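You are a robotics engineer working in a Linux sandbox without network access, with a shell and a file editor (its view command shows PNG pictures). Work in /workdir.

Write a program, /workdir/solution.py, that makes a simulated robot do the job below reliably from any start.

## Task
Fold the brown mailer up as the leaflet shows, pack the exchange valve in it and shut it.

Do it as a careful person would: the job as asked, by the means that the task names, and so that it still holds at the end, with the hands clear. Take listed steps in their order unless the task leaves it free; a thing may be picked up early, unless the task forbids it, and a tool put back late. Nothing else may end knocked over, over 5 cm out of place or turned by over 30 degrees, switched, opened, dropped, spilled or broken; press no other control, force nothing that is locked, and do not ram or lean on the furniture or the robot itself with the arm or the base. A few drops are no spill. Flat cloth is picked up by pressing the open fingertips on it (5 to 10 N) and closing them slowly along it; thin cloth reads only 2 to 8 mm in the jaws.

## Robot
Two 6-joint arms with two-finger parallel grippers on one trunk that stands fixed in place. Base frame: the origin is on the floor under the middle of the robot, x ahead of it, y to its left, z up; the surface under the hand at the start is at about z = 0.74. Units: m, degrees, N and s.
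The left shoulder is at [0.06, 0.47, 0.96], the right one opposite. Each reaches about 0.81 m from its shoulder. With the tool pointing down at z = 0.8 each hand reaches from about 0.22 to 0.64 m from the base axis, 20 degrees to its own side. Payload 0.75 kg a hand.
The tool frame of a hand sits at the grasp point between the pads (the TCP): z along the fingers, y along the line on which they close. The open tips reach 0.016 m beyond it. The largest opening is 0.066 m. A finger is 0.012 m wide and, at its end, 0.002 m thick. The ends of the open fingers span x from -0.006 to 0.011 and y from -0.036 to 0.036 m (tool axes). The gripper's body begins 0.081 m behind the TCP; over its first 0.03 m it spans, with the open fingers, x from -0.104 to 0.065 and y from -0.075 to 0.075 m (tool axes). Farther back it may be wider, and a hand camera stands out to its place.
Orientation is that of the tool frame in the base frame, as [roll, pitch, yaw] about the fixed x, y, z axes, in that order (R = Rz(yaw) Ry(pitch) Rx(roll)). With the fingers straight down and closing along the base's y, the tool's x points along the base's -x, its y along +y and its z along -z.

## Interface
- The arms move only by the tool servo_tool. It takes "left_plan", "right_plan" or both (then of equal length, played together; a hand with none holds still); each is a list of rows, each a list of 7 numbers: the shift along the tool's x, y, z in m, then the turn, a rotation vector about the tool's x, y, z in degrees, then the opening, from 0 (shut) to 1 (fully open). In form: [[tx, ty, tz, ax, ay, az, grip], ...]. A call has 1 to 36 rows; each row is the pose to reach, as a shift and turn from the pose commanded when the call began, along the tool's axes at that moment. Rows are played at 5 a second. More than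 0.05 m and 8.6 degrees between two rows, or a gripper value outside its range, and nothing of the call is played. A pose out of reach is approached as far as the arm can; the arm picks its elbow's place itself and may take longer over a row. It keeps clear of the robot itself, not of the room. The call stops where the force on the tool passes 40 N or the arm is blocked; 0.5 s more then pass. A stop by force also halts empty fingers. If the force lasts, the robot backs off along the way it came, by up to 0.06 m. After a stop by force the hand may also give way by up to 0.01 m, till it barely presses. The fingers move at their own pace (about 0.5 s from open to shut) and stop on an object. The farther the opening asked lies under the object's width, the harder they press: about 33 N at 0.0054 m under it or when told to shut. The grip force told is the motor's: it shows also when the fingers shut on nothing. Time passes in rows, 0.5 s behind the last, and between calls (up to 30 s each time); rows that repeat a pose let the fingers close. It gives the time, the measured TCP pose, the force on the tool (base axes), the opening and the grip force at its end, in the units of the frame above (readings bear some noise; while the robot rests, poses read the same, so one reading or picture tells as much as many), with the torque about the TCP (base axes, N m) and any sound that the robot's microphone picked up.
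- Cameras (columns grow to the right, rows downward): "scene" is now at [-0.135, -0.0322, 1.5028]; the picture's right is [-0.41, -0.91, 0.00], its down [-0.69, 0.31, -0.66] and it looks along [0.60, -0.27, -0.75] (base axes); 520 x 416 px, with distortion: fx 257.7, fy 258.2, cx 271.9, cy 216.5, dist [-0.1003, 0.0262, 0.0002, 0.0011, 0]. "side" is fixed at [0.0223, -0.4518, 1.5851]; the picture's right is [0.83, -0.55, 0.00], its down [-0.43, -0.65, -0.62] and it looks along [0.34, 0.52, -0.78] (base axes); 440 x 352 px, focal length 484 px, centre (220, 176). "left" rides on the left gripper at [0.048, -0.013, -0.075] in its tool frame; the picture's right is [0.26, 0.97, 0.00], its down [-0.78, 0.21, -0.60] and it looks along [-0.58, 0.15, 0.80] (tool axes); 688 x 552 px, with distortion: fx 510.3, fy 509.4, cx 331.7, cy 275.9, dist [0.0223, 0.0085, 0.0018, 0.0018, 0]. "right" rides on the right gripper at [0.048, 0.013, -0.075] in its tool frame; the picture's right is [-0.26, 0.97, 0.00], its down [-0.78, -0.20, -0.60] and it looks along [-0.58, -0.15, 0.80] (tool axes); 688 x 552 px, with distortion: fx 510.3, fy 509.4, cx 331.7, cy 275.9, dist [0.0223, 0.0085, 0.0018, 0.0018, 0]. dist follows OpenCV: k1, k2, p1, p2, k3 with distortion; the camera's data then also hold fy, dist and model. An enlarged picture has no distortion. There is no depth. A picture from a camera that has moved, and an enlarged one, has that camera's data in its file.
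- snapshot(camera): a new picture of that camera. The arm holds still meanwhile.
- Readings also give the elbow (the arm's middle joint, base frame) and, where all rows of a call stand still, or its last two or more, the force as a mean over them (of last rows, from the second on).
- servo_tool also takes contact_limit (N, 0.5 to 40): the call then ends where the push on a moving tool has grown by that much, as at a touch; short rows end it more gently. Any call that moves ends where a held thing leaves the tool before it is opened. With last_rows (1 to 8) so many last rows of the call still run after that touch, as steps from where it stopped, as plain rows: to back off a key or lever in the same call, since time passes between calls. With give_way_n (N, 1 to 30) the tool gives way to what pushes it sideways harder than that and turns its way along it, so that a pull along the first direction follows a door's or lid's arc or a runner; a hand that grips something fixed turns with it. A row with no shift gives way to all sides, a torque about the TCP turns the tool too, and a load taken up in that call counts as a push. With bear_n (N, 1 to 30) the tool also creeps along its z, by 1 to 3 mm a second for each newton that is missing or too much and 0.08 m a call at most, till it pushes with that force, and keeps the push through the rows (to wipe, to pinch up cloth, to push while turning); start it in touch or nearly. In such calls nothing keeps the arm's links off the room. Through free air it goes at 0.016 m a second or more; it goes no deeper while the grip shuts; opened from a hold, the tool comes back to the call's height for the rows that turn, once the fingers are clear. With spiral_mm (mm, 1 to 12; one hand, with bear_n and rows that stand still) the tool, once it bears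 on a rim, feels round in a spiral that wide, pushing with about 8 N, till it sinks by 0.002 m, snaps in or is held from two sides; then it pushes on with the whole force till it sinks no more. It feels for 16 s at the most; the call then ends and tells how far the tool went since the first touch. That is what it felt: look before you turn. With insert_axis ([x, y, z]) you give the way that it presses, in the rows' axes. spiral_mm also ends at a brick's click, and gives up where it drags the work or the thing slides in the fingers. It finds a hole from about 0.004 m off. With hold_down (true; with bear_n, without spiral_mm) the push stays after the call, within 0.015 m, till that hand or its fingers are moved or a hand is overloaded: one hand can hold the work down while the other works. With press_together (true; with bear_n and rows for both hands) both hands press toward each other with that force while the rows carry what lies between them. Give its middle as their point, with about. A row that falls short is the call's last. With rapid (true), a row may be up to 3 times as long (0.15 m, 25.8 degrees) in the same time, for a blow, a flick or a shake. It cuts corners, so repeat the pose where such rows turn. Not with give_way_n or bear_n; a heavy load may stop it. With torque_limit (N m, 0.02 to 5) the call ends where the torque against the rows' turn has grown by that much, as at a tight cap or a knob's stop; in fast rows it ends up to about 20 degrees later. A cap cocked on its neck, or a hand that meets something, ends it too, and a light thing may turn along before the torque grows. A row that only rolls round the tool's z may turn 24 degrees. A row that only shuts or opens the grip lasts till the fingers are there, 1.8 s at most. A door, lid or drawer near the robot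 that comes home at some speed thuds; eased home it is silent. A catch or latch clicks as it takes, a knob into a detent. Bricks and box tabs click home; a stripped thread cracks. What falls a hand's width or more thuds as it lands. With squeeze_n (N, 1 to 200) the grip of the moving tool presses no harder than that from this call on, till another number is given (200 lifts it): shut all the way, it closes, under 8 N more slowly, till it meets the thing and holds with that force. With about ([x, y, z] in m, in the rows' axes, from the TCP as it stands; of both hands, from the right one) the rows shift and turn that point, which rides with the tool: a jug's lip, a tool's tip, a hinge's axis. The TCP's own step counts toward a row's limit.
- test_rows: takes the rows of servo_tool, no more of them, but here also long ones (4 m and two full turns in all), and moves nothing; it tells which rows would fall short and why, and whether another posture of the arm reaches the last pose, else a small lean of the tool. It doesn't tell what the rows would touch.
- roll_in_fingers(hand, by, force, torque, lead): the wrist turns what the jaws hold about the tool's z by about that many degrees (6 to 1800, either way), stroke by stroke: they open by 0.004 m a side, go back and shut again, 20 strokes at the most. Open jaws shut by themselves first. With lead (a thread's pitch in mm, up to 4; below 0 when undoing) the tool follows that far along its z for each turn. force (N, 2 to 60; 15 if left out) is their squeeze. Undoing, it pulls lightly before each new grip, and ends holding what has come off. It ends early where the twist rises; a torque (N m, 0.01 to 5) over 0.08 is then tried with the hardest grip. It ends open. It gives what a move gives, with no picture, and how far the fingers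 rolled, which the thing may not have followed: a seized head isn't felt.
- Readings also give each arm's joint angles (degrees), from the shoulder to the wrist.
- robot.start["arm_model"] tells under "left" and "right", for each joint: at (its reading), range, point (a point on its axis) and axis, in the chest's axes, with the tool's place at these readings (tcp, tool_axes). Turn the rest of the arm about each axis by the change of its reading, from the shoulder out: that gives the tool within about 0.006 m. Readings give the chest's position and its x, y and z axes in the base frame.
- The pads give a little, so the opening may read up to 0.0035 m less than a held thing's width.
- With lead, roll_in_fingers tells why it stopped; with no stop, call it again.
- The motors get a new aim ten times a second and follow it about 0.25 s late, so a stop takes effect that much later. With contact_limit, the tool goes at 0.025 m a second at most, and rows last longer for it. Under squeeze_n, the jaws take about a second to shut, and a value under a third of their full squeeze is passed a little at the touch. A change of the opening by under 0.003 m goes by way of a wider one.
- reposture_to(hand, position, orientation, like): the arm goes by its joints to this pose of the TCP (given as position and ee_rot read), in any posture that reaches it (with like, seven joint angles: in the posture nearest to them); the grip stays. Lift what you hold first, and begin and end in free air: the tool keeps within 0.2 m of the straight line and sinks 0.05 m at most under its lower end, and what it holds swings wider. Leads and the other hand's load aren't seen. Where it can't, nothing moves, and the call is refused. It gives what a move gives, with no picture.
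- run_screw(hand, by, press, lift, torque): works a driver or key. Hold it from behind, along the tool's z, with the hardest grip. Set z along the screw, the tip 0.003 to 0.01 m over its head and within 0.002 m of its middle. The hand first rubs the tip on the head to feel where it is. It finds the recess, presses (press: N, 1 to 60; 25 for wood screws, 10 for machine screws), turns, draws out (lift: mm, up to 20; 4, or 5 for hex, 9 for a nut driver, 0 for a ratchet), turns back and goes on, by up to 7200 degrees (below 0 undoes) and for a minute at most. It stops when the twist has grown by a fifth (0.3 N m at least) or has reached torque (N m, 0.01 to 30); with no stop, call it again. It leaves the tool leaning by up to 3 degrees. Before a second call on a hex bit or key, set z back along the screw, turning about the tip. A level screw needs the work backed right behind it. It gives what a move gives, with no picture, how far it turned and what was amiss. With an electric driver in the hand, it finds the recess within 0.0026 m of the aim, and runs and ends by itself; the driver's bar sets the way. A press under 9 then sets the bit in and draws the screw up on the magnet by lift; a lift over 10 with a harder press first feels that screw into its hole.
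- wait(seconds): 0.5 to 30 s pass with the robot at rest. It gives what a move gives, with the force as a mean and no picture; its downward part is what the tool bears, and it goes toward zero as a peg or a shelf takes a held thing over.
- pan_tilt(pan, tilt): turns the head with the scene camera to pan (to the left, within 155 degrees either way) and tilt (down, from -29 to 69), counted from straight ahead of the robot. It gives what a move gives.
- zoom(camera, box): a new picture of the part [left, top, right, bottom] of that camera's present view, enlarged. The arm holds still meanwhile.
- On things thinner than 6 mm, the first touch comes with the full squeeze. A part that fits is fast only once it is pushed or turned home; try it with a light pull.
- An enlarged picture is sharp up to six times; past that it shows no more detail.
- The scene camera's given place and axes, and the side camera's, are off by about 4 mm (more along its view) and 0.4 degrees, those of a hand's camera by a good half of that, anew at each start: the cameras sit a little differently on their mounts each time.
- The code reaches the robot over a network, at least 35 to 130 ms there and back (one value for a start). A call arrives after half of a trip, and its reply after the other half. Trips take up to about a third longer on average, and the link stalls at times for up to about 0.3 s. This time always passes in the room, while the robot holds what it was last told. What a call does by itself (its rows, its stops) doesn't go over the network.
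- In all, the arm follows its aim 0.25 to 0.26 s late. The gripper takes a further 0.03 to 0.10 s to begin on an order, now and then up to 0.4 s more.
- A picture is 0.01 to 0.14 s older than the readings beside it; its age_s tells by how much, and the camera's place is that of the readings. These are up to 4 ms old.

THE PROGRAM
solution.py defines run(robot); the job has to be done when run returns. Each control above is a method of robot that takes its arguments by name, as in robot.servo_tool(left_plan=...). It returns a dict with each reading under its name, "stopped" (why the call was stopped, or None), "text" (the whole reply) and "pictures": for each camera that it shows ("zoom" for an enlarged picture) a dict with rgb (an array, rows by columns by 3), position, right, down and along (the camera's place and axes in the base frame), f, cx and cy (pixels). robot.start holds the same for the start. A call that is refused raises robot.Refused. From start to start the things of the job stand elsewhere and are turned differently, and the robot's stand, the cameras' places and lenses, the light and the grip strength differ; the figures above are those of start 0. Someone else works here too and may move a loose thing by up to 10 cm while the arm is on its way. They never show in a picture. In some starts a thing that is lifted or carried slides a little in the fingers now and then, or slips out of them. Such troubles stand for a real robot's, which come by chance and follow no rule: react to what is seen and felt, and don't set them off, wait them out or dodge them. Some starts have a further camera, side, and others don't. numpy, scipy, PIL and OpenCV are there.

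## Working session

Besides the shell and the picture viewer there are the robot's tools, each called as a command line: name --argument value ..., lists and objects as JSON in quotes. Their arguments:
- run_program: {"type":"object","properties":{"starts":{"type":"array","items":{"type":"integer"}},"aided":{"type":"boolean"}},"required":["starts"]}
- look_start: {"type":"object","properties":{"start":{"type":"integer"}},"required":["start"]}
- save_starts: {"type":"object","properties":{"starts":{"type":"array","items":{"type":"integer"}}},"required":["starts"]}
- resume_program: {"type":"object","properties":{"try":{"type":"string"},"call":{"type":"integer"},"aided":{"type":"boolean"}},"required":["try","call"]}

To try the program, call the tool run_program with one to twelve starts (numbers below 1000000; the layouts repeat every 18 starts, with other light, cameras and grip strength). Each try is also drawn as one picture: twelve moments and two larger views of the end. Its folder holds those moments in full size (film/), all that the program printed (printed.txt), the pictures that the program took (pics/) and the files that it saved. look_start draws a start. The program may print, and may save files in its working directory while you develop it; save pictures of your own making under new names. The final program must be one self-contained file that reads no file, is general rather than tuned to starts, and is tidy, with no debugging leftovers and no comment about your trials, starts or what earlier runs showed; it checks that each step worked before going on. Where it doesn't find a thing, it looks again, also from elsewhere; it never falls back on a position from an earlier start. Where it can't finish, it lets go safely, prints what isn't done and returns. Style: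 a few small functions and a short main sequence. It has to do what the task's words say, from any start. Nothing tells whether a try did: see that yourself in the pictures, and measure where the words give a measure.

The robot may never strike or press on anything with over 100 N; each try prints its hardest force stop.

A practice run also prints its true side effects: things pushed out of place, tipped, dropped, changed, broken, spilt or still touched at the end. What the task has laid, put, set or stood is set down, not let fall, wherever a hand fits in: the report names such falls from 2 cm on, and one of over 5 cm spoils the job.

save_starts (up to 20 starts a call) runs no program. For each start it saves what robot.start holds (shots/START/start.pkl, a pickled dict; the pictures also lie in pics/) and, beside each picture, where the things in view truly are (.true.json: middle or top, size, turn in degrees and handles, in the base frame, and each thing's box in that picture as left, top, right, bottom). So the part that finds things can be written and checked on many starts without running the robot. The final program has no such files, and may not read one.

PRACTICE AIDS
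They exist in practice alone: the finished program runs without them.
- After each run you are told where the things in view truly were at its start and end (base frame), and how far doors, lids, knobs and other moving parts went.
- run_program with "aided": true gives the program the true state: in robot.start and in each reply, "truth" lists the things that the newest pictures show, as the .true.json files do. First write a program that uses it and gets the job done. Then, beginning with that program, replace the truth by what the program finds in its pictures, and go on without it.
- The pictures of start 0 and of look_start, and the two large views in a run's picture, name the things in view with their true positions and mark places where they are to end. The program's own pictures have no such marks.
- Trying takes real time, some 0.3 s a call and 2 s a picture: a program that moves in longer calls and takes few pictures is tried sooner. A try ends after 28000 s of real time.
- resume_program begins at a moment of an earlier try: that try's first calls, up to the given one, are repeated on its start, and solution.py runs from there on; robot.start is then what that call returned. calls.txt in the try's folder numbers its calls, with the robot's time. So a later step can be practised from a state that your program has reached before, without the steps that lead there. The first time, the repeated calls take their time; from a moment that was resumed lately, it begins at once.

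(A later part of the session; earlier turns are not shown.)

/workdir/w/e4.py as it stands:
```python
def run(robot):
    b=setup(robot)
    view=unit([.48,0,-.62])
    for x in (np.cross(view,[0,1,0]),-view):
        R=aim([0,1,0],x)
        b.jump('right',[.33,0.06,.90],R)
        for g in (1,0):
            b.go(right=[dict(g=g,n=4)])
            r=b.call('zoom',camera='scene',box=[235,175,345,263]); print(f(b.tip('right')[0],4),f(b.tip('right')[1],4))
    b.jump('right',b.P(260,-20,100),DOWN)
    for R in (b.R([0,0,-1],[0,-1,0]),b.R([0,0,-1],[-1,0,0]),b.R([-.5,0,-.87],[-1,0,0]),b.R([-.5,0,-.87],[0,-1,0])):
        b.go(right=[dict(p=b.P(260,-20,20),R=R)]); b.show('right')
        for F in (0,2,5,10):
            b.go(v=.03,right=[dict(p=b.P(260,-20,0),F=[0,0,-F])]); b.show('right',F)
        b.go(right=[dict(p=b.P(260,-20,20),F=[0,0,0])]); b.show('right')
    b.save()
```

```bash
cd /workdir; cat p/d_main.py; cat p/b_survey.py; cat p/dev.py; cat p/e4.py
```

```text
# ---------------------------------------------------------------- the job

# Where the mailer stands for each part of the work, and how far from there it may be.
FLAT_STAGE, WALL_STAGE, LID_STAGE = (place(306, 0, -90), 12), (WALL_PLACE, 40), (place(392, -3, -92), 22)
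# A side's three creases when it is flat, lifted, creased, half rolled and latched.
SIDE_STATES = ((3, 3, 3), (35, 5, 5), (50, 52, 15), (50, 40, 65), (90, 90, 90))
# The lid and its flap: sprung back to various angles, partly tucked in, and shut.
LID_STATES = ((3, 55), (22, 57), (42, 58), (62, 58), (82, 58), (76, 98), (91, 89))


def centre(c, where, slack):
    """Slides the mailer to a place unless it is near there, or a half-folded side leaves nowhere to press."""
    for _ in range(2):
        if apart(c.box, where) > slack and not any(10 < c.angles['outer', s] < 80 for s in SIDES):
            drag(c, where)
            look(c)


def ensure(c, job, stage, step, done, tries=6):
    """Does a step, again if need be, until done() finds that it has worked."""
    for _ in range(tries):
        try:
            if stage:
                centre(c, *stage)
            step()
        except (Trouble, c.robot.Refused) as trouble:
            print(f'{job}: {trouble}')
            withdraw(c)
        if done():
            return note('done: '+job)
    raise Trouble(f'could not {job}')


def fold(c, job, stage, step, goals):
    """Makes sure of a fold; goals gives, for each crease, the least angle that will do and the usual one."""
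    def done():
        before, usual = {name: c.angles[name] for name in goals}, {name: goals[name][1] for name in goals}
        partly = [{**usual, name: before[name]} for name in goals if usual[name] > before[name] + 30]
        look(c, before, usual, *partly[:2 * (len(partly) > 1)])
        return all(c.angles[name] >= least for name, (least, _) in goals.items())

    ensure(c, job, stage, step, done)


def prepare(c):
    def valve_aside():
        look(c)
        find_valve(c)
        return np.linalg.norm((c.valve - VALVE_ASIDE)[:3, 3]) < 30

    survey(c); started(c)
    for s in SIDES:
        if not any(calibrate(c, s) for _ in range(3)):
            raise Trouble(f'could not calibrate the {NAME[s]} arm')
    ensure(c, 'set the valve aside', None, lambda: set_valve_aside(c), valve_aside, tries=6)


def fold_walls(c):
    def back():
        if c.angles['wing', LEFT] < 10:
            fold(c, 'lift a wing', FLAT_STAGE, lambda: raise_wing(c), {('wing', LEFT): (10, 26)})
        fold_back(c)

    fold(c, 'fold the back wall up', FLAT_STAGE, back, 
         {'back': (72, 88), ('wing', LEFT): (-90, 2), **{('back ear', s): (-90, -28) for s in SIDES}})
    fold(c, 'lift the front wall', WALL_STAGE, lambda: raise_front(c), 
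         {'front': (35, 55), 'back': (60, 88), **{('back ear', s): (-90, -22) for s in SIDES}})
    fold(c, 'fold the front wall up', WALL_STAGE, lambda: fold_front(c), 
         {'front': (74, 88), **{('front ear', s): (-90, -12) for s in SIDES}})
    for s in SIDES:
        fold(c, f'fold the {NAME[s]} ears in', WALL_STAGE, lambda: fold_ears(c, s),
             {('back ear', s): (65, 82), ('front ear', s): (65, 88), 'back': (60, 82), 'front': (55, 79)})


def fold_side(c, s):
    def step():
        outer, top, inner = (c.angles[name] for name in side_creases(s))
        (lift_side if outer < 15 else crease_side if outer + top + inner < 85 else roll_side)(c, s)

    def latched():
        around = {name: c.angles[name] for name in ('front', 'back', ('front ear', s), ('back ear', s))}
        look(c, *({**around, **dict(zip(side_creases(s), state))} for state in SIDE_STATES))
        return c.angles['outer', s] > 82 and c.angles['top', s] + c.angles['inner', s] > 160

    ensure(c, f'roll the {NAME[s]} side into its slots', WALL_STAGE, step, latched, tries=11)


def pack_and_shut(c):
    def packed():
        look(c)
        valve = find_valve(c); note('valve in box',f(xyyaw(valve)))
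        return np.all(abs(carry(valve, block((-66, 66), (-25, 25), (0,)))) < (94, 60, 1))

    def closed():
        c.call('wait', seconds=3)
        c.angles['back'] = 90
        look(c, *({'lid': lid, 'flap': flap} for lid, flap in LID_STATES))
        return c.angles['lid'] > 83 and c.angles['flap'] > 78

    ensure(c, 'pack the valve', LID_STAGE, lambda: pack(c), packed, tries=6)
    for s in SIDES:
        fold(c, f'fold the tuck flap and the {NAME[s]} wing', LID_STAGE, lambda: fold_lid_side(c, s),
             {'flap': (40, 54), ('wing', s): (80, 92)})
    ensure(c, 'shut the lid', LID_STAGE, lambda: shut(c), closed)


def run(robot):
    c = Cell(robot)
    try:
        prepare(c)
        fold_walls(c)
        for s in SIDES:
            fold_side(c, s)
        pack_and_shut(c)
        c.call('wait',seconds=5); look(c); print('ALL DONE')
    except (Trouble, robot.Refused) as trouble:
        print(f'Not finished: {trouble}')
        withdraw(c)


# ---------------------------------------------------------------- looking

OVERVIEW = (140, 110, 400, 318)
VIEWS = ((35, -5, 125, -20, 25, -90), (35, 15, 120, -85, -15, -55), (80, 15, 115, -80, 40, -140),
         (55, 25, 70, -25, 95, -70), (50, 30, 70, 10, 90, 25), (85, -5, 110, -20, 70, 10), (85, 15, 120, 75, -50, 90))


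def zoom(c, box):
    return Picture(c.call('zoom', camera='scene', box=[int(v) for v in box])['pictures']['zoom'], c.head)


def close_up(c):
    """A picture that the mailer nearly fills."""
    extent = np.mgrid[-240:241:480, -130:291:420, 0:1].reshape(3, -1).T
    if c.angles['back'] > 45:
        extent = np.array([(-240, -100, 0), (240, -100, 0), (-150, 100, 240), (150, 100, 240)])
    at = OVERVIEW[:2] + c.overview.pixels(carry(c.box, extent), c.overview.pose) / 2
    middle, half = (at.max(0) + at.min(0)) / 2, max(np.ptp(at, axis=0) / (10, 8)) * vec(5, 4)
    return zoom(c, np.r_[middle - half, middle + half])


def find(c, name, search, least):
    """Searches the table for a thing; failing that, once more with the arms drawn back and in a wider view."""
    c.overview = zoom(c, OVERVIEW)
    where, quality = search(c.overview)
    if quality < least:
        for s in SIDES:
            c.jump(s, place(330, -430 * s, -90) @ pose((0, 0, 260), tool(s)))
        where, quality = search(zoom(c, (70, 60, 470, 380)))
    if quality < least:
        raise Trouble(f'the {name} is not to be seen')
    return where


def find_mailer(c):
    c.box = find(c, 'mailer', lambda picture: search_mailer(picture, c.angles), .55)


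def find_valve(c):
    c.valve = find(c, 'valve', search_valve, .33)
    return np.linalg.inv(c.box) @ c.valve


def look(c, *guesses):
    """Brings the mailer's place and creases up to date; if it is not near where it was, it is searched for."""
    for lost in (False, True):
        if lost:
            find_mailer(c)
        picture = close_up(c)
        box, angles = track([picture], c.box, c.angles, guesses or [{}])
        if agreement([picture], [(picture.pose, box, angles)]) > .65:
            c.box, c.angles = box, angles
            return
    raise Trouble('the mailer does not look as it should')


def survey(c):
    """Finds the blank, and corrects the scene camera's pose by its known shape."""
    for s in SIDES:
        enter(c, s, tool(s, 25))
    c.call('pan_tilt', pan=0, tilt=52)
    find_mailer(c)
    pictures = [c.overview, close_up(c)]

    def model(x):
        return [(p.pose @ pose(x[3:6], turn(x[6:])), shifted(c.box, x), {}) for p in pictures]

    x = fit(pictures, model, vec(50, 50, 20, 4, 4, 6, .4, .4, .4), (12, 8, 5, 3, 2, 2))
    c.box, c.head = shifted(c.box, x), pose(x[3:6], turn(x[6:]))


def calibrate(c, side):
    """Finds how an arm's readings differ from the truth, from its hand camera's pictures of the flat blank."""
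    arm, pictures, postures, blank = c.arms[side], [], [], c.box
    arm.offset, arm.base = np.zeros(6), np.eye(4)
    for q in VIEWS:
        c.jump(side, chain(side, q)[0], q[4] < 0)
        postures.append(arm.read(c.call('wait', seconds=.7)))
        pictures.append(Picture(c.call('snapshot', camera=arm.name)['pictures'][arm.name]))
    mounts = [np.linalg.inv(chain(side, q)[0]) @ p.pose for q, p in zip(postures, pictures)]

    def model(x):
        arm.offset = x[:6]
        arm.base = pose(shoulder(side) + x[6:9], turn((*x[9:11], 0))) @ pose(-shoulder(side))
        return [(arm.true_pose(q) @ mount @ pose(x[11:14], turn(x[14:])), blank, {})
                for q, mount in zip(postures, mounts)]

    spread = vec(3, 1, 1, 4, 4, 4, 10, 10, 4, .4, .4, 2.5, 2.5, 2.5, .25, .25, .25)
    quality = agreement(pictures, model(fit(pictures, model, spread, (90, 70, 50, 35, 24, 16, 10, 6, 4, 3, 2, 2))))
    c.jump(side, place(345, -290 * side, -90) @ pose((0, 0, 200), tool(side, 25)))
    look(c)
    note('calibrated %d q%.2f off%s shift%s'%(side,quality,f(arm.offset,1),f(arm.true_pose(arm.q)[:3,3]-chain(side,arm.q+arm.offset)[0][:3,3],1)))
    return quality > .7 and apart(blank, c.box) < 3


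def apart(a, b):
    """How far two places of the mailer lie apart, at its side walls."""
    return np.linalg.norm(carry(a - b, [(-200, 0, 0), (200, 0, 0)]), axis=1).max()


# ---- dev only
import pickle,base64,os,time
def f(v,n=0):
    v=np.round(np.array(v,float),n); return (v.astype(int) if n==0 else v).tolist()
TN={'front':'front wall','back':'back wall','lid':'lid','flap':'tuck flap'}
for s_ in SIDES:
    for k_,n_ in (('front ear','front ear'),('back ear','back ear'),('outer','outer wall'),('top','wall top'),('inner','inner wall'),('wing','lid wing')): TN[k_,s_]=NAME[s_]+' '+n_
SHORT={k:(k if isinstance(k,str) else NAME[k[1]][0].upper()+''.join(w[0] for w in k[0].split())) for k in TN}
_print=print; LOUD=False; HELP=True
def note(*a):
    with open('log.txt','a') as o: _print(*a,file=o)
    if LOUD: _print(*a)
def print(*a):
    note('!!',*a)
    if not LOUD: _print(*a)
_call=Cell.call
def keep(c,r=None):
    with open('states.pkl','ab') as o: pickle.dump((c.n,pickle.dumps(({s:vars(a) for s,a in c.arms.items()},{k:v for k,v in vars(c).items() if k not in('robot','reading','arms','overview')})),r),o)
def call_(self,control,**a):
    r=_call(self,control,**a); self.n=getattr(self,'n',0)+1
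    if 'truth' in r:
        old=getattr(self,'truth',{}); self.truth={**old,**{t['name'].replace('brown mailer ',''):t for t in r['truth']}}; self.seen={t['name'].replace('brown mailer ','') for t in r['truth']}
        for k in('brown mailer','exchange valve'):
            if k in old and np.linalg.norm(np.subtract(old[k]['centre'],self.truth[k]['centre']))>.015: note('   [%d %s %s moved %s>%s yaw %s tilt %s]'%(self.n,control,k,old[k]['centre'],self.truth[k]['centre'],self.truth[k]['yaw'],self.truth[k]['tilt']))
    for l in r.get('text','').split('\n'):
        if l.startswith('heard') or 'short' in l: note('   [%d %s]'%(self.n,l[:150]))
    if r.get('stopped'): note('   [%d stop: %s]'%(self.n,r['stopped'][:110]))
    keep(self,{k:v for k,v in r.items() if k not in('pictures','truth','text')})
    return r
Cell.call=call_
LAST={}
def restore(robot):
    r=robot.start; key=vec(*r['left_position'],*r['right_position'],r['time_s']/1000)
    name,_,blob=min(RESUME,key=lambda e:np.abs(key-e[1]).sum()); note('resume',name)
    c=Cell(robot); arms,rest=pickle.loads(base64.b64decode(blob)); rest['name']=name
    for s in SIDES: vars(c.arms[s]).update(arms[s])
    vars(c).update(rest); c.overview=zoom(c,OVERVIEW); tell(c,'resumed'); return c
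def true_state(c):
    t=c.truth; m=t['brown mailer']; yaw=m['yaw']
    if 'left outer wall' in c.seen and 'right outer wall' in c.seen:
        d=np.subtract(t['right outer wall']['centre'],t['left outer wall']['centre']); y=np.degrees(np.arctan2(d[1],d[0]))
        if abs(y-yaw)<1.5: yaw=y
    return (1000*m['centre'][0],1000*m['centre'][1],yaw),{k:t[n]['now'] for k,n in TN.items() if n in t}
def xyyaw(T): return vec(T[0,3],T[1,3],heading(T))
def started(c):
    if hasattr(c,'truth'): c.W=c.box@np.linalg.inv(place(*true_state(c)[0])); note('start',f(xyyaw(c.box),1),'true',f(true_state(c)[0],1))
def off(c): return f(xyyaw(np.linalg.inv(c.box)@c.W@place(*true_state(c)[0])),1)
def tell(c,tag='',hands=()):
    if not hasattr(c,'W'): return note(c.n,tag,*['|%s err%s w%.1f'%(NAME[h][0],f(c.tips(h)[:3,3]-c.aim(h)[:3,3]),c.width(h)) for h in hands])
    p,a=true_state(c); m=c.truth['brown mailer']
    s='%d %s off%s%s %s'%(c.n,tag,off(c),' tilt%s'%m['tilt'] if m['tilt'] else '',' '.join('%s%s%d'%(SHORT[k],'=' if TN[k] in c.seen else '~',round(v)) for k,v in a.items() if abs(v-LAST.get(k,0))>1.4))
    LAST.update({k:v for k,v in a.items() if abs(v-LAST.get(k,0))>1.4})
    for h in hands: s+=' |%s err%s F%s w%.1f'%(NAME[h][0],f(c.tips(h)[:3,3]-c.aim(h)[:3,3]),f(c.box[:3,:3].T@c.reading[NAME[h]+'_force']),c.width(h))
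    note(s.replace(', ',','))
_look=look
def look(c,*guesses):
    before=c.box,dict(c.angles)
    try: _look(c,*guesses); bad=False
    except Trouble as e:
        if not(HELP and hasattr(c,'W')): raise
        bad=True; note('VISION LOST',e)
    with open('looks.pkl','ab') as o: pickle.dump(dict(n=c.n,before=before,guesses=guesses,after=(c.box,c.angles),head=c.head,W=getattr(c,'W',None),true=true_state(c) if hasattr(c,'W') else None,seen=getattr(c,'seen',None)),o)
    if not hasattr(c,'W'): return note(c.n,'look',f(xyyaw(c.box),1),' '.join('%s=%d'%(SHORT[k],v) for k,v in c.angles.items() if abs(v)>3))
    p,a=true_state(c); err={k:c.angles[k]-a[k] for k in a}
    tell(c,'LOOK %s q%.2f {%s}'%(f(p),c.quality,' '.join('%s%s%+d'%(SHORT[k],'' if TN[k] in c.seen else '~',round(v)) for k,v in err.items() if abs(v)>3.5)))
    if HELP and(bad or np.abs(off(c)).max()>4 or any(abs(v)>15 and TN[k] in c.seen and k[0] not in('top','inner') for k,v in err.items())):
        note('VISION FAIL, truth used'); c.box=c.W@place(*p); c.angles={**c.angles,**{k:v for k,v in a.items() if TN[k] in c.seen or bad}}
    keep(c)
_agreement=agreement
def agreement(*a):
    Cell.quality=_agreement(*a); return Cell.quality
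def trace(c,ways,every=2,speed=150,hands=None,side=None):
    rows={s:c.steps(s,w,speed) for s,w in ways.items()}; n=max(map(len,rows.values()))
    for i in range(0,n,every):
        c.move({s:[dict(T=T,grip=g,force=F,speed=1e4) for T,g,F in (r+r[-1:]*n)[i:min(n,i+every)]] for s,r in rows.items()})
        fine(c,-side,'r%d'%(i+every),side) if side else tell(c,'r%d'%(i+every),hands or list(ways))
def fine(c,h,tag='',s=None):
    s=s or h
    if not hasattr(c,'W'): return tell(c,tag,[h])
    a=true_state(c)[1]; T=folded(('inner',s),a); p=carry(T,(s*222.3,0,1.5))
    note(('%d %s o%.0f t%.0f i%.0f tab x%.1f z%.1f f%.0f b%.0f ears %.0f %.0f w%.1f tips%s F%s off%s %s'%(c.n,tag,a['outer',s],a['top',s],a['inner',s],s*p[0],p[2],a['front'],a['back'],a['front ear',s],a['back ear',s],c.width(h),f(c.tips(h)[:3,3]),f(c.box[:3,:3].T@c.reading[NAME[h]+'_force']),off(c),'' if TN['inner',s] in c.seen else 'UNSEEN')).replace(', ',','))


_run=run
def run(robot):
    import traceback
    try: _run(robot)
    except Exception: note(traceback.format_exc()); _print('crash, see log')
```

```bash
cd /workdir; cat p/b_sight.py; cat w/dry.py; cat w/st2.py; nproc; free -g | head -2
```

```text
# ---------------------------------------------------------------- sight

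SLAB_EDGE, SLAB_TOP = 180, 835      # the robot's own slab, which hides the near edge of the table
SLOTS = [np.array([(89.6, 19), (94, 19), (94, 43.6), (89.6, 43.6)]) * (x, y) for x in SIDES for y in SIDES]
MAP_SIZE = 320


def panel_map():
    """The flat blank at two pixels to the mm: the number of the panel there, or -1."""
    numbers = np.full((4 * MAP_SIZE, 4 * MAP_SIZE), -1, np.int16)
    for number, outline in [(k, p[3]) for k, p in enumerate(PANELS.values())] + [(-1, slot) for slot in SLOTS]:
        cv2.fillPoly(numbers, [np.round(2 * (outline + MAP_SIZE)).astype(np.int32)], number)
    return numbers


PANEL_MAP = panel_map()


def panel_at(points):
    cell = np.clip(np.round(2 * (points[..., :2] + MAP_SIZE)), 0, 4 * MAP_SIZE - 1).astype(int)
    return PANEL_MAP[cell[..., 1], cell[..., 0]]


def rim():
    """Points along all edges: their panel, place, direction, outward direction and the crease they lie on."""
    names, rows = list(PANELS), []
    for own, loop in [(k, p[3]) for k, p in enumerate(PANELS.values())] + [(0, slot) for slot in SLOTS]:
        for a, b in zip(loop, np.roll(loop, -1, 0)):
            along, count = unit(b - a), round(np.linalg.norm(b - a) / 5)
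            for p in a + (b - a) * (np.arange(count)[:, None] + .5) / count:
                out = along[::-1] * (1, -1)
                out *= 1 if panel_at(p - 1.5 * out) == own else -1
                other = panel_at(p + out)
                joined = other >= 0 and PANELS[names[max(own, other)]][0] == names[min(own, other)]
                rows.append((own, p, along, out, max(own, other) if joined else 0))
    return [np.array(column) for column in zip(*rows)]


RIM_PANEL, RIM, RIM_ALONG, RIM_OUT, RIM_CREASE = rim()


class Picture:
    """A picture without distortion, and the pose of its camera in the base frame."""

    def __init__(self, data, correction=np.eye(4)):
        self.f, self.centre, rgb = data['f'], vec(data['cx'], data['cy']) - .5, np.asarray(data['rgb'])
        if 'dist' in data:
            lens = np.array([(self.f, 0, self.centre[0]), (0, self.f, self.centre[1]), (0, 0, 1)])
            rgb = cv2.undistort(rgb, lens + np.diag([0, data['fy'] - self.f, 0]), vec(*data['dist']), None, lens)
        axes = Rotation.from_matrix(np.column_stack([data['right'], data['down'], data['along']])).as_matrix()
        self.pose = pose(1000 * vec(*data['position']), axes) @ correction
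        red, _, blue = cv2.split(cv2.GaussianBlur(rgb.astype(np.float32), (0, 0), .7))
        brown = np.clip(((red - blue) / (red + blue + 20) - .09) / .06, 0, 1)
        card = np.median(red[(brown == 1) & (red > 70)]) if (brown * red).max() > 70 else 160
        dark = cv2.morphologyEx((red < .27 * card).astype(np.uint8), cv2.MORPH_OPEN, np.ones((7, 7)))
        clear = 1 - cv2.dilate(dark, np.ones((7, 7)))
        self.layers = np.dstack([red / card, blue / card, brown, clear]).astype(np.float32)

    def pixels(self, points, camera):
        local = (points - camera[:3, 3]) @ camera[:3, :3]
        return self.centre + self.f * local[..., :2] / np.maximum(local[..., 2:], 1)

    def from_above(self, image, grid):
        """Samples one of the picture's layers at a grid of points in the base frame."""
        return cv2.remap(image, self.pixels(grid, self.pose).astype(np.float32), None, cv2.INTER_LINEAR)


class Outline:
    """Those of the mailer's edges that a camera would see."""

    def __init__(self, picture, camera, box, angles):
        self.picture, self.chosen = picture, slice(None)
        frames = self.frames(box, angles)
        back = np.linalg.inv(frames)
        eyes = back[:, :3] @ camera[:, 3]
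        self.flat = np.c_[RIM, CARD * (eyes[RIM_PANEL, 2] > CARD / 2), np.ones(len(RIM))]
        points = self.points(frames)
        rays = (points @ back[:, :3, :3].transpose(0, 2, 1)) + back[:, None, :3, 3] - eyes[:, None]
        part = (CARD / 2 - eyes[:, None, 2]) / (rays[..., 2] + 1e-9)
        number = np.arange(len(PANELS))[:, None]
        hidden = (panel_at(eyes[:, None] + part[..., None] * rays) == number) & (part > 0) & (part < .997)
        eye = camera[:3, 3]
        behind_slab = (eye + (points - eye) * ((SLAB_TOP - eye[2]) / (points[:, 2:] - eye[2])))[:, 0] < SLAB_EDGE + 8
        bent = np.array([abs(angles.get(name, 0)) > 35 or name == 'bottom' for name in PANELS])
        self.at = picture.pixels(points, camera)
        along, out = (picture.pixels(points + (frames[RIM_PANEL, :3, :2] @ way[..., None])[..., 0], camera) - self.at
                      for way in (RIM_ALONG, RIM_OUT))
        normal = along[:, ::-1] * (1, -1) / (np.linalg.norm(along, axis=1, keepdims=True) + 1e-9)
        normal *= np.sign((normal * out).sum(1, keepdims=True))
        self.chosen = (~(hidden & (number != RIM_PANEL)).any(0) & bent[RIM_CREASE]
                       & ~(behind_slab & (points[:, 2] < SLAB_TOP))
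                       & (self.at > 3).all(1) & (self.at < vec(*picture.layers.shape[1::-1]) - 4).all(1))
        self.at, self.normal = self.at[self.chosen], normal[self.chosen]

    @staticmethod
    def frames(box, angles):
        return box @ np.array([folded(name, angles) for name in PANELS])

    def points(self, frames):
        return (frames[RIM_PANEL[self.chosen], :3] @ self.flat[self.chosen, :, None])[..., 0]

    def moved(self, camera, box, angles):
        """How many pixels each point moves outward when the model changes to this."""
        return ((self.picture.pixels(self.points(self.frames(box, angles)), camera) - self.at) * self.normal).sum(1)

    def search(self, reach):
        """Looks across each edge for the rim of brown card: how far out it is, how plain, and if the view is clear."""
        if not len(self.at):
            return np.zeros((3, 0))
        step = max(.5, reach / 16)
        offsets = np.arange(-round(reach / step) - 3, round(reach / step) + 4) * step
        line = cv2.remap(self.picture.layers, (self.at[:, None] + self.normal[:, None] * offsets[:, None])
                         .astype(np.float32), None, cv2.INTER_LINEAR)
        inside, outside = (line[:, 1:-5] + line[:, :-6]) / 2, (line[:, 5:-1] + line[:, 6:]) / 2
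        clear = inside[..., 3] * outside[..., 3]
        strength = np.linalg.norm((inside - outside)[..., :2], axis=2) * inside[..., 2] * clear
        if reach > 10:
            strength = (inside[..., 2] - outside[..., 2]).clip(0) * clear
        offsets = offsets[3:-3]
        best = (strength * np.exp(-(offsets / reach) ** 2)).argmax(1)[:, None]
        peak = np.take_along_axis(strength, best, 1)
        near = (strength - .6 * peak).clip(0) * (np.abs(offsets - offsets[best]) <= 3 * step) + 1e-12
        return near @ offsets / near.sum(1), peak[:, 0], clear[:, len(offsets) // 2]

    def support(self, reach=2):
        """For each point, from -1 (no edge is there) to 1 (one is); 0 where the robot is in the way."""
        _, strength, clear = self.search(reach)
        return np.clip(np.log((strength + .01) / .11), -1, 1) * clear


def fit(pictures, model, spread, reaches, x=None):
    """Changes the numbers x until the model's edges lie on those in the pictures.

    model(x) gives (camera, box, angles) for each picture; spread tells how far each number may be from zero.
    """
    x = np.zeros(len(spread)) if x is None else x
    for reach in reaches:
        outlines = [Outline(picture, *view) for picture, view in zip(pictures, model(x))]
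        gap, strength, _ = np.hstack([outline.search(reach) for outline in outlines])
        slopes = np.column_stack([np.hstack([outline.moved(*view) for outline, view in zip(outlines, model(x + d))])
                                  for d in .1 * np.eye(len(x))]) / .1
        noise, change = max(.6, reach / 5), np.zeros(len(x))
        for _ in range(4):
            weight = np.clip(strength / .25, 0, 1) ** 2 / (noise ** 2 + (gap - slopes @ change) ** 2) / 4
            change = np.linalg.solve(slopes.T * weight @ slopes + np.diag(spread ** -2),
                                     slopes.T * weight @ gap - x / spread ** 2)
        x = x + change
    return x


def agreement(pictures, views):
    """The share of the model's edges in clear view that the pictures show."""
    support = np.hstack([Outline(picture, *view).support() for picture, view in zip(pictures, views)])
    return (support > 0).sum() / max(100, (support != 0).sum())


def grid(frame, size, step, height):
    """Rows of points on a level square round a frame's origin."""
    x, y = np.meshgrid(*[np.arange(-round(size / step), round(size / step) + 1) * step] * 2)
    return carry(frame, np.dstack([x, y, np.full(x.shape, height)]))


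def silhouette(picture, frame, solids, size, step, height):
    """What some solids, given by their corners in a frame, hide of the grid there."""
    eye, half = carry(np.linalg.inv(frame), picture.pose[:3, 3]), round(size / step)
    shape = np.zeros((2 * half + 1, 2 * half + 1), np.uint8)
    for corners in solids:
        p = eye + (corners - eye) * (height - eye[2]) / (corners[:, 2:] - eye[2])
        cv2.fillConvexPoly(shape, cv2.convexHull(np.round(8 * (p[:, :2] / step + half)).astype(np.int32)), 1, shift=3)
    return shape


def match(picture, image, pattern, near, reach, step, height, yaws):
    """Where a pattern, seen from above, fits a layer of the picture best; and how well, up to 1."""
    best = (-np.inf, None)
    for yaw in yaws:
        frame = place(*near, yaw)
        shape = pattern(frame).astype(np.float32)
        points = grid(frame, reach + step * (len(shape) // 2), step, height)
        scores = cv2.matchTemplate(picture.from_above(image, points), shape, cv2.TM_CCORR) / shape.clip(0).sum()
        _, score, _, at = cv2.minMaxLoc(scores)
        if score > best[0]:
            best = score, frame @ pose((*(vec(*at) - len(scores) // 2) * step, 0))
    return best[::-1]


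def solids(angles):
    return [carry(folded(name, angles), [(*p, z) for p in outline for z in (0, CARD)])
            for name, (*_, outline) in PANELS.items()]


def search_mailer(picture, angles):
    """Finds the mailer by the shape that it hides of the table."""
    def pattern(frame):
        shape = silhouette(picture, frame, parts, 390, 6, CARD)
        return 2.0 * shape - cv2.dilate(shape, np.ones((7, 7)))

    parts = solids(angles)
    return match(picture, picture.layers[..., 2].copy(), pattern, (340, 80), 300, 6, CARD, range(-150, -29, 3))


def block(xs, ys, zs):
    return np.array([(x, y, z) for x in xs for y in ys for z in zs], float)


def search_valve(picture):
    """Finds the valve by its two white end blocks and its blue body."""
    def pattern(frame):
        tops, ends, body = (silhouette(picture, frame, parts, 95, step, 30) for parts in (
            [block((s * 44, s * 66), (-25, 25), (46,)) for s in SIDES],
            [block((s * 44, s * 66), (-25, 25), (0, 46)) for s in SIDES], [block((-42, -20), (-15, 15), (15, 42))]))
        white = (tops + ends * (1 - body)) / 2
        around = cv2.dilate(ends, np.ones((2 * round(5 / step) + 1,) * 2)) - ends
        return np.dstack([white - around * white.sum() / around.sum(), body * (1 - tops)])

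    red, blue, *_ = cv2.split(picture.layers)
    image = np.dstack([np.minimum(red, blue), np.clip(((blue - red) / (blue + red + .1) - .2) / .2, 0, 1)])
    where, yaws = place(420, -100, 0), np.arange(0, 360, 6)
    for reach, step in ((340, 4), (20, 2), (4, 1)):
        where, quality = match(picture, image, pattern, where[:2, 3], reach, step, 30, yaws)
        yaws = heading(where) + np.arange(-6, 7) * step / 2
    return where, quality


def shifted(box, x):
    return box @ pose((x[0], x[1], 0), rz(x[2]))


def score(pictures, box, angles, reach=2):
    return sum(Outline(picture, picture.pose, box, angles).support(reach).sum() for picture in pictures)


def cover(picture, box, angles):
    """How many square cm of brown the model covers in a picture, less those of anything else."""
    image = (2 * picture.layers[..., 2] - 1) * picture.layers[..., 3]
    return .16 * (picture.from_above(image, grid(box, 400, 4, CARD)) * silhouette(picture, box, solids(angles), 400, 4, CARD)).sum()


def scan(pictures, box, angles, name, span):
    """The angle of one crease, within a span round the present one, at which the pictures show most edges."""
    step = 2 if name in ('back', 'lid') else 3
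    tried = [a for a in angles[name] + step * np.arange(-(span // step), span // step + 1) if -45 < a < 135]
    return max(tried, key=lambda a: score(pictures, box, {**angles, name: a}, 3) - .08 * abs(a - angles[name]))


def refine(pictures, box, angles, loose, reaches):
    """Fits the mailer's place and its creases; those named in loose may change more than the others."""
    names = list(PANELS)[1:]

    def state(x):
        return shifted(box, x), {name: angles[name] + change for name, change in zip(names, x[3:])}

    spread = vec(20, 20, 10, *[8 if name in loose else 1.5 for name in names])
    return state(fit(pictures, lambda x: [(p.pose, *state(x)) for p in pictures], spread, reaches))


def track(pictures, box, angles, guesses):
    """Follows the mailer from how it last was; each guess tells how some creases may have changed since."""
    found = []
    for guess in guesses:
        now = {**angles, **guess}
        here = shifted(box, fit(pictures, lambda x: [(p.pose, shifted(box, x), now) for p in pictures],
                                vec(20, 20, 10), (20, 12, 8, 5, 3)))
        for name in [*guess, *guess]:
            now[name] = scan(pictures, here, now, name, 18)
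        found.append(refine(pictures, here, now, guess, (8, 6, 4, 3, 2, 2)))
    return max(found, key=lambda state: score(pictures, *state) + cover(pictures[0], *state))
# dry run: python w/dry.py [start] [filter]
import sys,pickle,inspect,json,glob; sys.path.insert(0,'/workdir/w')
import clear
from scipy.spatial import cKDTree
exec(''.join(open(f).read() for f in ['/workdir/p/a_base.py','/workdir/p/c_steps.py','/workdir/p/d_main.py']))
exec('def apart'+open('/workdir/p/b_survey.py').read().split('def apart')[1].split('\n\n\n')[0])
import os; DRIFT=eval(os.environ.get('DRIFT','0'))
K=int(sys.argv[1]); ONLY=sys.argv[2:] 
st=pickle.load(open('/workdir/shots/%d/start.pkl'%K,'rb')); LOG={}; TR={}
for fn in glob.glob(f'/workdir/shots/{K}/pics/*.true.json'):
    j=json.load(open(fn)); j=j if isinstance(j,list) else j.get('things',j); TR.update({t['name']:t for t in j})
P_=lambda n:place(1000*TR[n]['centre'][0],1000*TR[n]['centre'][1],TR[n]['yaw'])
class Rob:
    start=st; Refused=KeyError
    def __getattr__(s,n): return lambda **k:{'stopped':None,'text':'click'}
Cell.tips=Cell.aim; Cell.width=lambda c,s:35 if JOB[0].endswith(('valve','aside')) else 9 if JOB[0].startswith('roll_') else 2
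JOB=['']; MOV=[()]; _o=Arm.order
def order(a):
    c=C
    if ONLY and not any(w in JOB[0] for w in ONLY): return _o(a)
    fn=[f.function for f in inspect.stack(0) if f.filename=='<string>']
    L=LOG.setdefault((JOB[0][:26],a.side,'F' if a.q[4]<0 else 'N'),dict(q=[],step=0,near={})); L['q'].append(a.q)
    if 'jump' not in fn: L['step']=max(L['step'],abs(a.q-getattr(a,'prev',a.q)).max())
    a.prev=a.q; at=np.round(c.aim(a.side)[:3,3]).astype(int).tolist()
    def near(k,d):
        if d<L['near'].get(k,(99,))[0]: L['near'][k]=(d,at)
    G=lambda b:{k:carry(b.true_pose(b.q),v[::5]) for k,v in clear.gripper(b.side,b.grip).items()}
    g=G(a); W=np.vstack(list(g.values())); near('slab',np.hypot(np.maximum(W[:,0]-176,0),np.maximum(W[:,2]-835,0)).min()-8)
    near('leaflet',((610-W[:,0])*.94+(W[:,2]-740)*.34)[abs(W[:,1])<290].min(initial=99))
    if 'valve' not in JOB[0] and c.valve is not None: near('valve',np.linalg.norm((abs(carry(np.linalg.inv(c.valve),W)-(0,0,23))-(66,25,23)).clip(0),axis=1).min())
    B=np.vstack([v for k,v in g.items() if k not in('tip','fing')]); near('table',B[:,2].min()-740)
    Pb=carry(np.linalg.inv(c.box),np.vstack([B,g['fing']]))
    for n in PANELS:
        anc=[n]
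        while PANELS[anc[-1]][0]: anc.append(PANELS[anc[-1]][0])
        if any(c.angles[k]>20 for k in anc) and not any(k in MOV[0] for k in anc): near(n if isinstance(n,str) else NAME[n[1]][0].upper()+n[0],clear.pdist(Pb,n,c.angles)+5)
    o=G(c.arms[-a.side]); near('hand',cKDTree(W).query(np.vstack(list(o.values())))[0].min()-8)
    return _o(a)
Arm.order=order
def survey(c):
    c.box,c.valve=P_('brown mailer'),P_('exchange valve')
    for s in SIDES: c.jump(s,place(345,-290*s,-90)@pose((0,0,200),tool(s,25)))
calibrate=lambda c,s:True
def look(c,*g):
    if g: c.angles.update(g[-1])
    c.angles={k:np.float64(v) for k,v in c.angles.items()}
find_valve=lambda c:np.linalg.inv(c.box)@c.valve; zoom=lambda *a:0; OVERVIEW=0; search_valve=lambda p:(C.valve,1)
f=xyyaw=lambda *a:0
block=lambda xs,ys,zs:np.zeros((1,3))
def fold_side(c,s):
    if os.environ.get('LID'):
        c.angles.update(zip(side_creases(s),SIDE_STATES[4])); return
    for fn,st in ((lift_side,1),(crease_side,2),(roll_side,3),(roll_side,4)):
        JOB[0]='%s %s%d'%(fn.__name__,NAME[s],st); MOV[0]=side_creases(s); fn(c,s); c.angles.update(zip(side_creases(s),SIDE_STATES[st]))
    MOV[0]=()
def ensure(c,job,stage,step,done,tries=0):
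    JOB[0]='centre '+job
    if stage: centre(c,*stage)
    if 'shut' in job or 'wing' in job and 'flap' in job or 'pack' in job:
        c.angles['back']=86
        if os.environ.get('LID'): c.box=place(*eval(os.environ['LID']))
    if 'shut' in job and os.environ.get('ST'): c.angles.update(zip(('lid','flap'),eval(os.environ['ST'])))
    JOB[0]=job; step()
    if 'shut' in job: return
    if 'back wall' in job and DRIFT: c.box=place(*DRIFT)
    if 'aside' in job: c.valve=VALVE_ASIDE
    if 'pack' in job: c.valve=c.box.copy()
    done()
_fold=fold
def fold(c,job,stage,step,goals):
    old=JOB[0],MOV[0]; MOV[0]=[k for k,(l,u) in goals.items() if abs(u-c.angles[k])>25]+(['back','front'] if 'lift the front' in job else ['front'] if 'front wall up' in job else []); _fold(c,job,stage,step,goals); JOB[0],MOV[0]=old
trace=lambda c,w,*a,**k:c.move(w)
tell=peek=fine=note=started=lambda *a:None
C=Cell(Rob())
try:
    prepare(C)
    if not ONLY or 'slide' not in ONLY: fold_walls(C); [fold_side(C,s) for s in SIDES]; pack_and_shut(C)
except Trouble as e: print('TROUBLE',JOB,e,[np.round(a.q) for a in C.arms.values()])
for k,L in LOG.items():
    q=np.array(L['q'])
    if k[0]: print(*k,'q1<%d'%q[:,1].max(),'q3 %d..%d q4 %d..%d q5 %d..%d'%tuple(np.c_[q.min(0),q.max(0)][3:].ravel()),'step',int(L['step']),' '.join('%s %d@%s'%(n,d+{'slab':8,'hand':8}.get(n,0 if n in('leaflet','valve','table') else -5),str(p).replace(' ','')) for n,(d,p) in L['near'].items() if d<(25 if n=="slab" else 14)))
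import sys,pickle,glob
exec(open('/workdir/p/a_base.py').read())
def states(d):
    o=open(glob.glob('/workdir/runs/'+d)[0]+'/states.pkl','rb'); out={}; last=None
    try:
        while 1:
            k,s,r=pickle.load(o)
            if r and 'left_position' in r: last=r
            if last is None: continue
            c=Cell.__new__(Cell); arms,rest=pickle.loads(s); vars(c).update(rest); c.arms={}
            for h in SIDES: a=Arm.__new__(Arm); vars(a).update(arms[h]); c.arms[h]=a
            c.reading=last; out[k]=c
    except EOFError: pass
    return out
I=lambda v:np.round(v).astype(int).tolist()
if __name__=='__main__':
    S=states(sys.argv[1])
    for n in range(int(sys.argv[2]),int(sys.argv[3])+1):
        c=S[n]; m=c.truth['brown mailer'] if hasattr(c,'truth') else {}
        print(n,*['%s aim%s err%s F%s'%(NAME[h][0],I(c.aim(h)[:3,3]),I(c.tips(h)[:3,3]-c.aim(h)[:3,3]),I(c.box[:3,:3].T@c.reading[NAME[h]+'_force'])) for h in SIDES],m.get('centre'),m.get('yaw'),*(['b%d l%d f%d'%tuple(c.truth[k]['now'] for k in('back wall','lid','front wall'))] if m else []))
2
               total        used        free      shared  buff/cache   available
Mem:               3           0           3           0           0           3
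```

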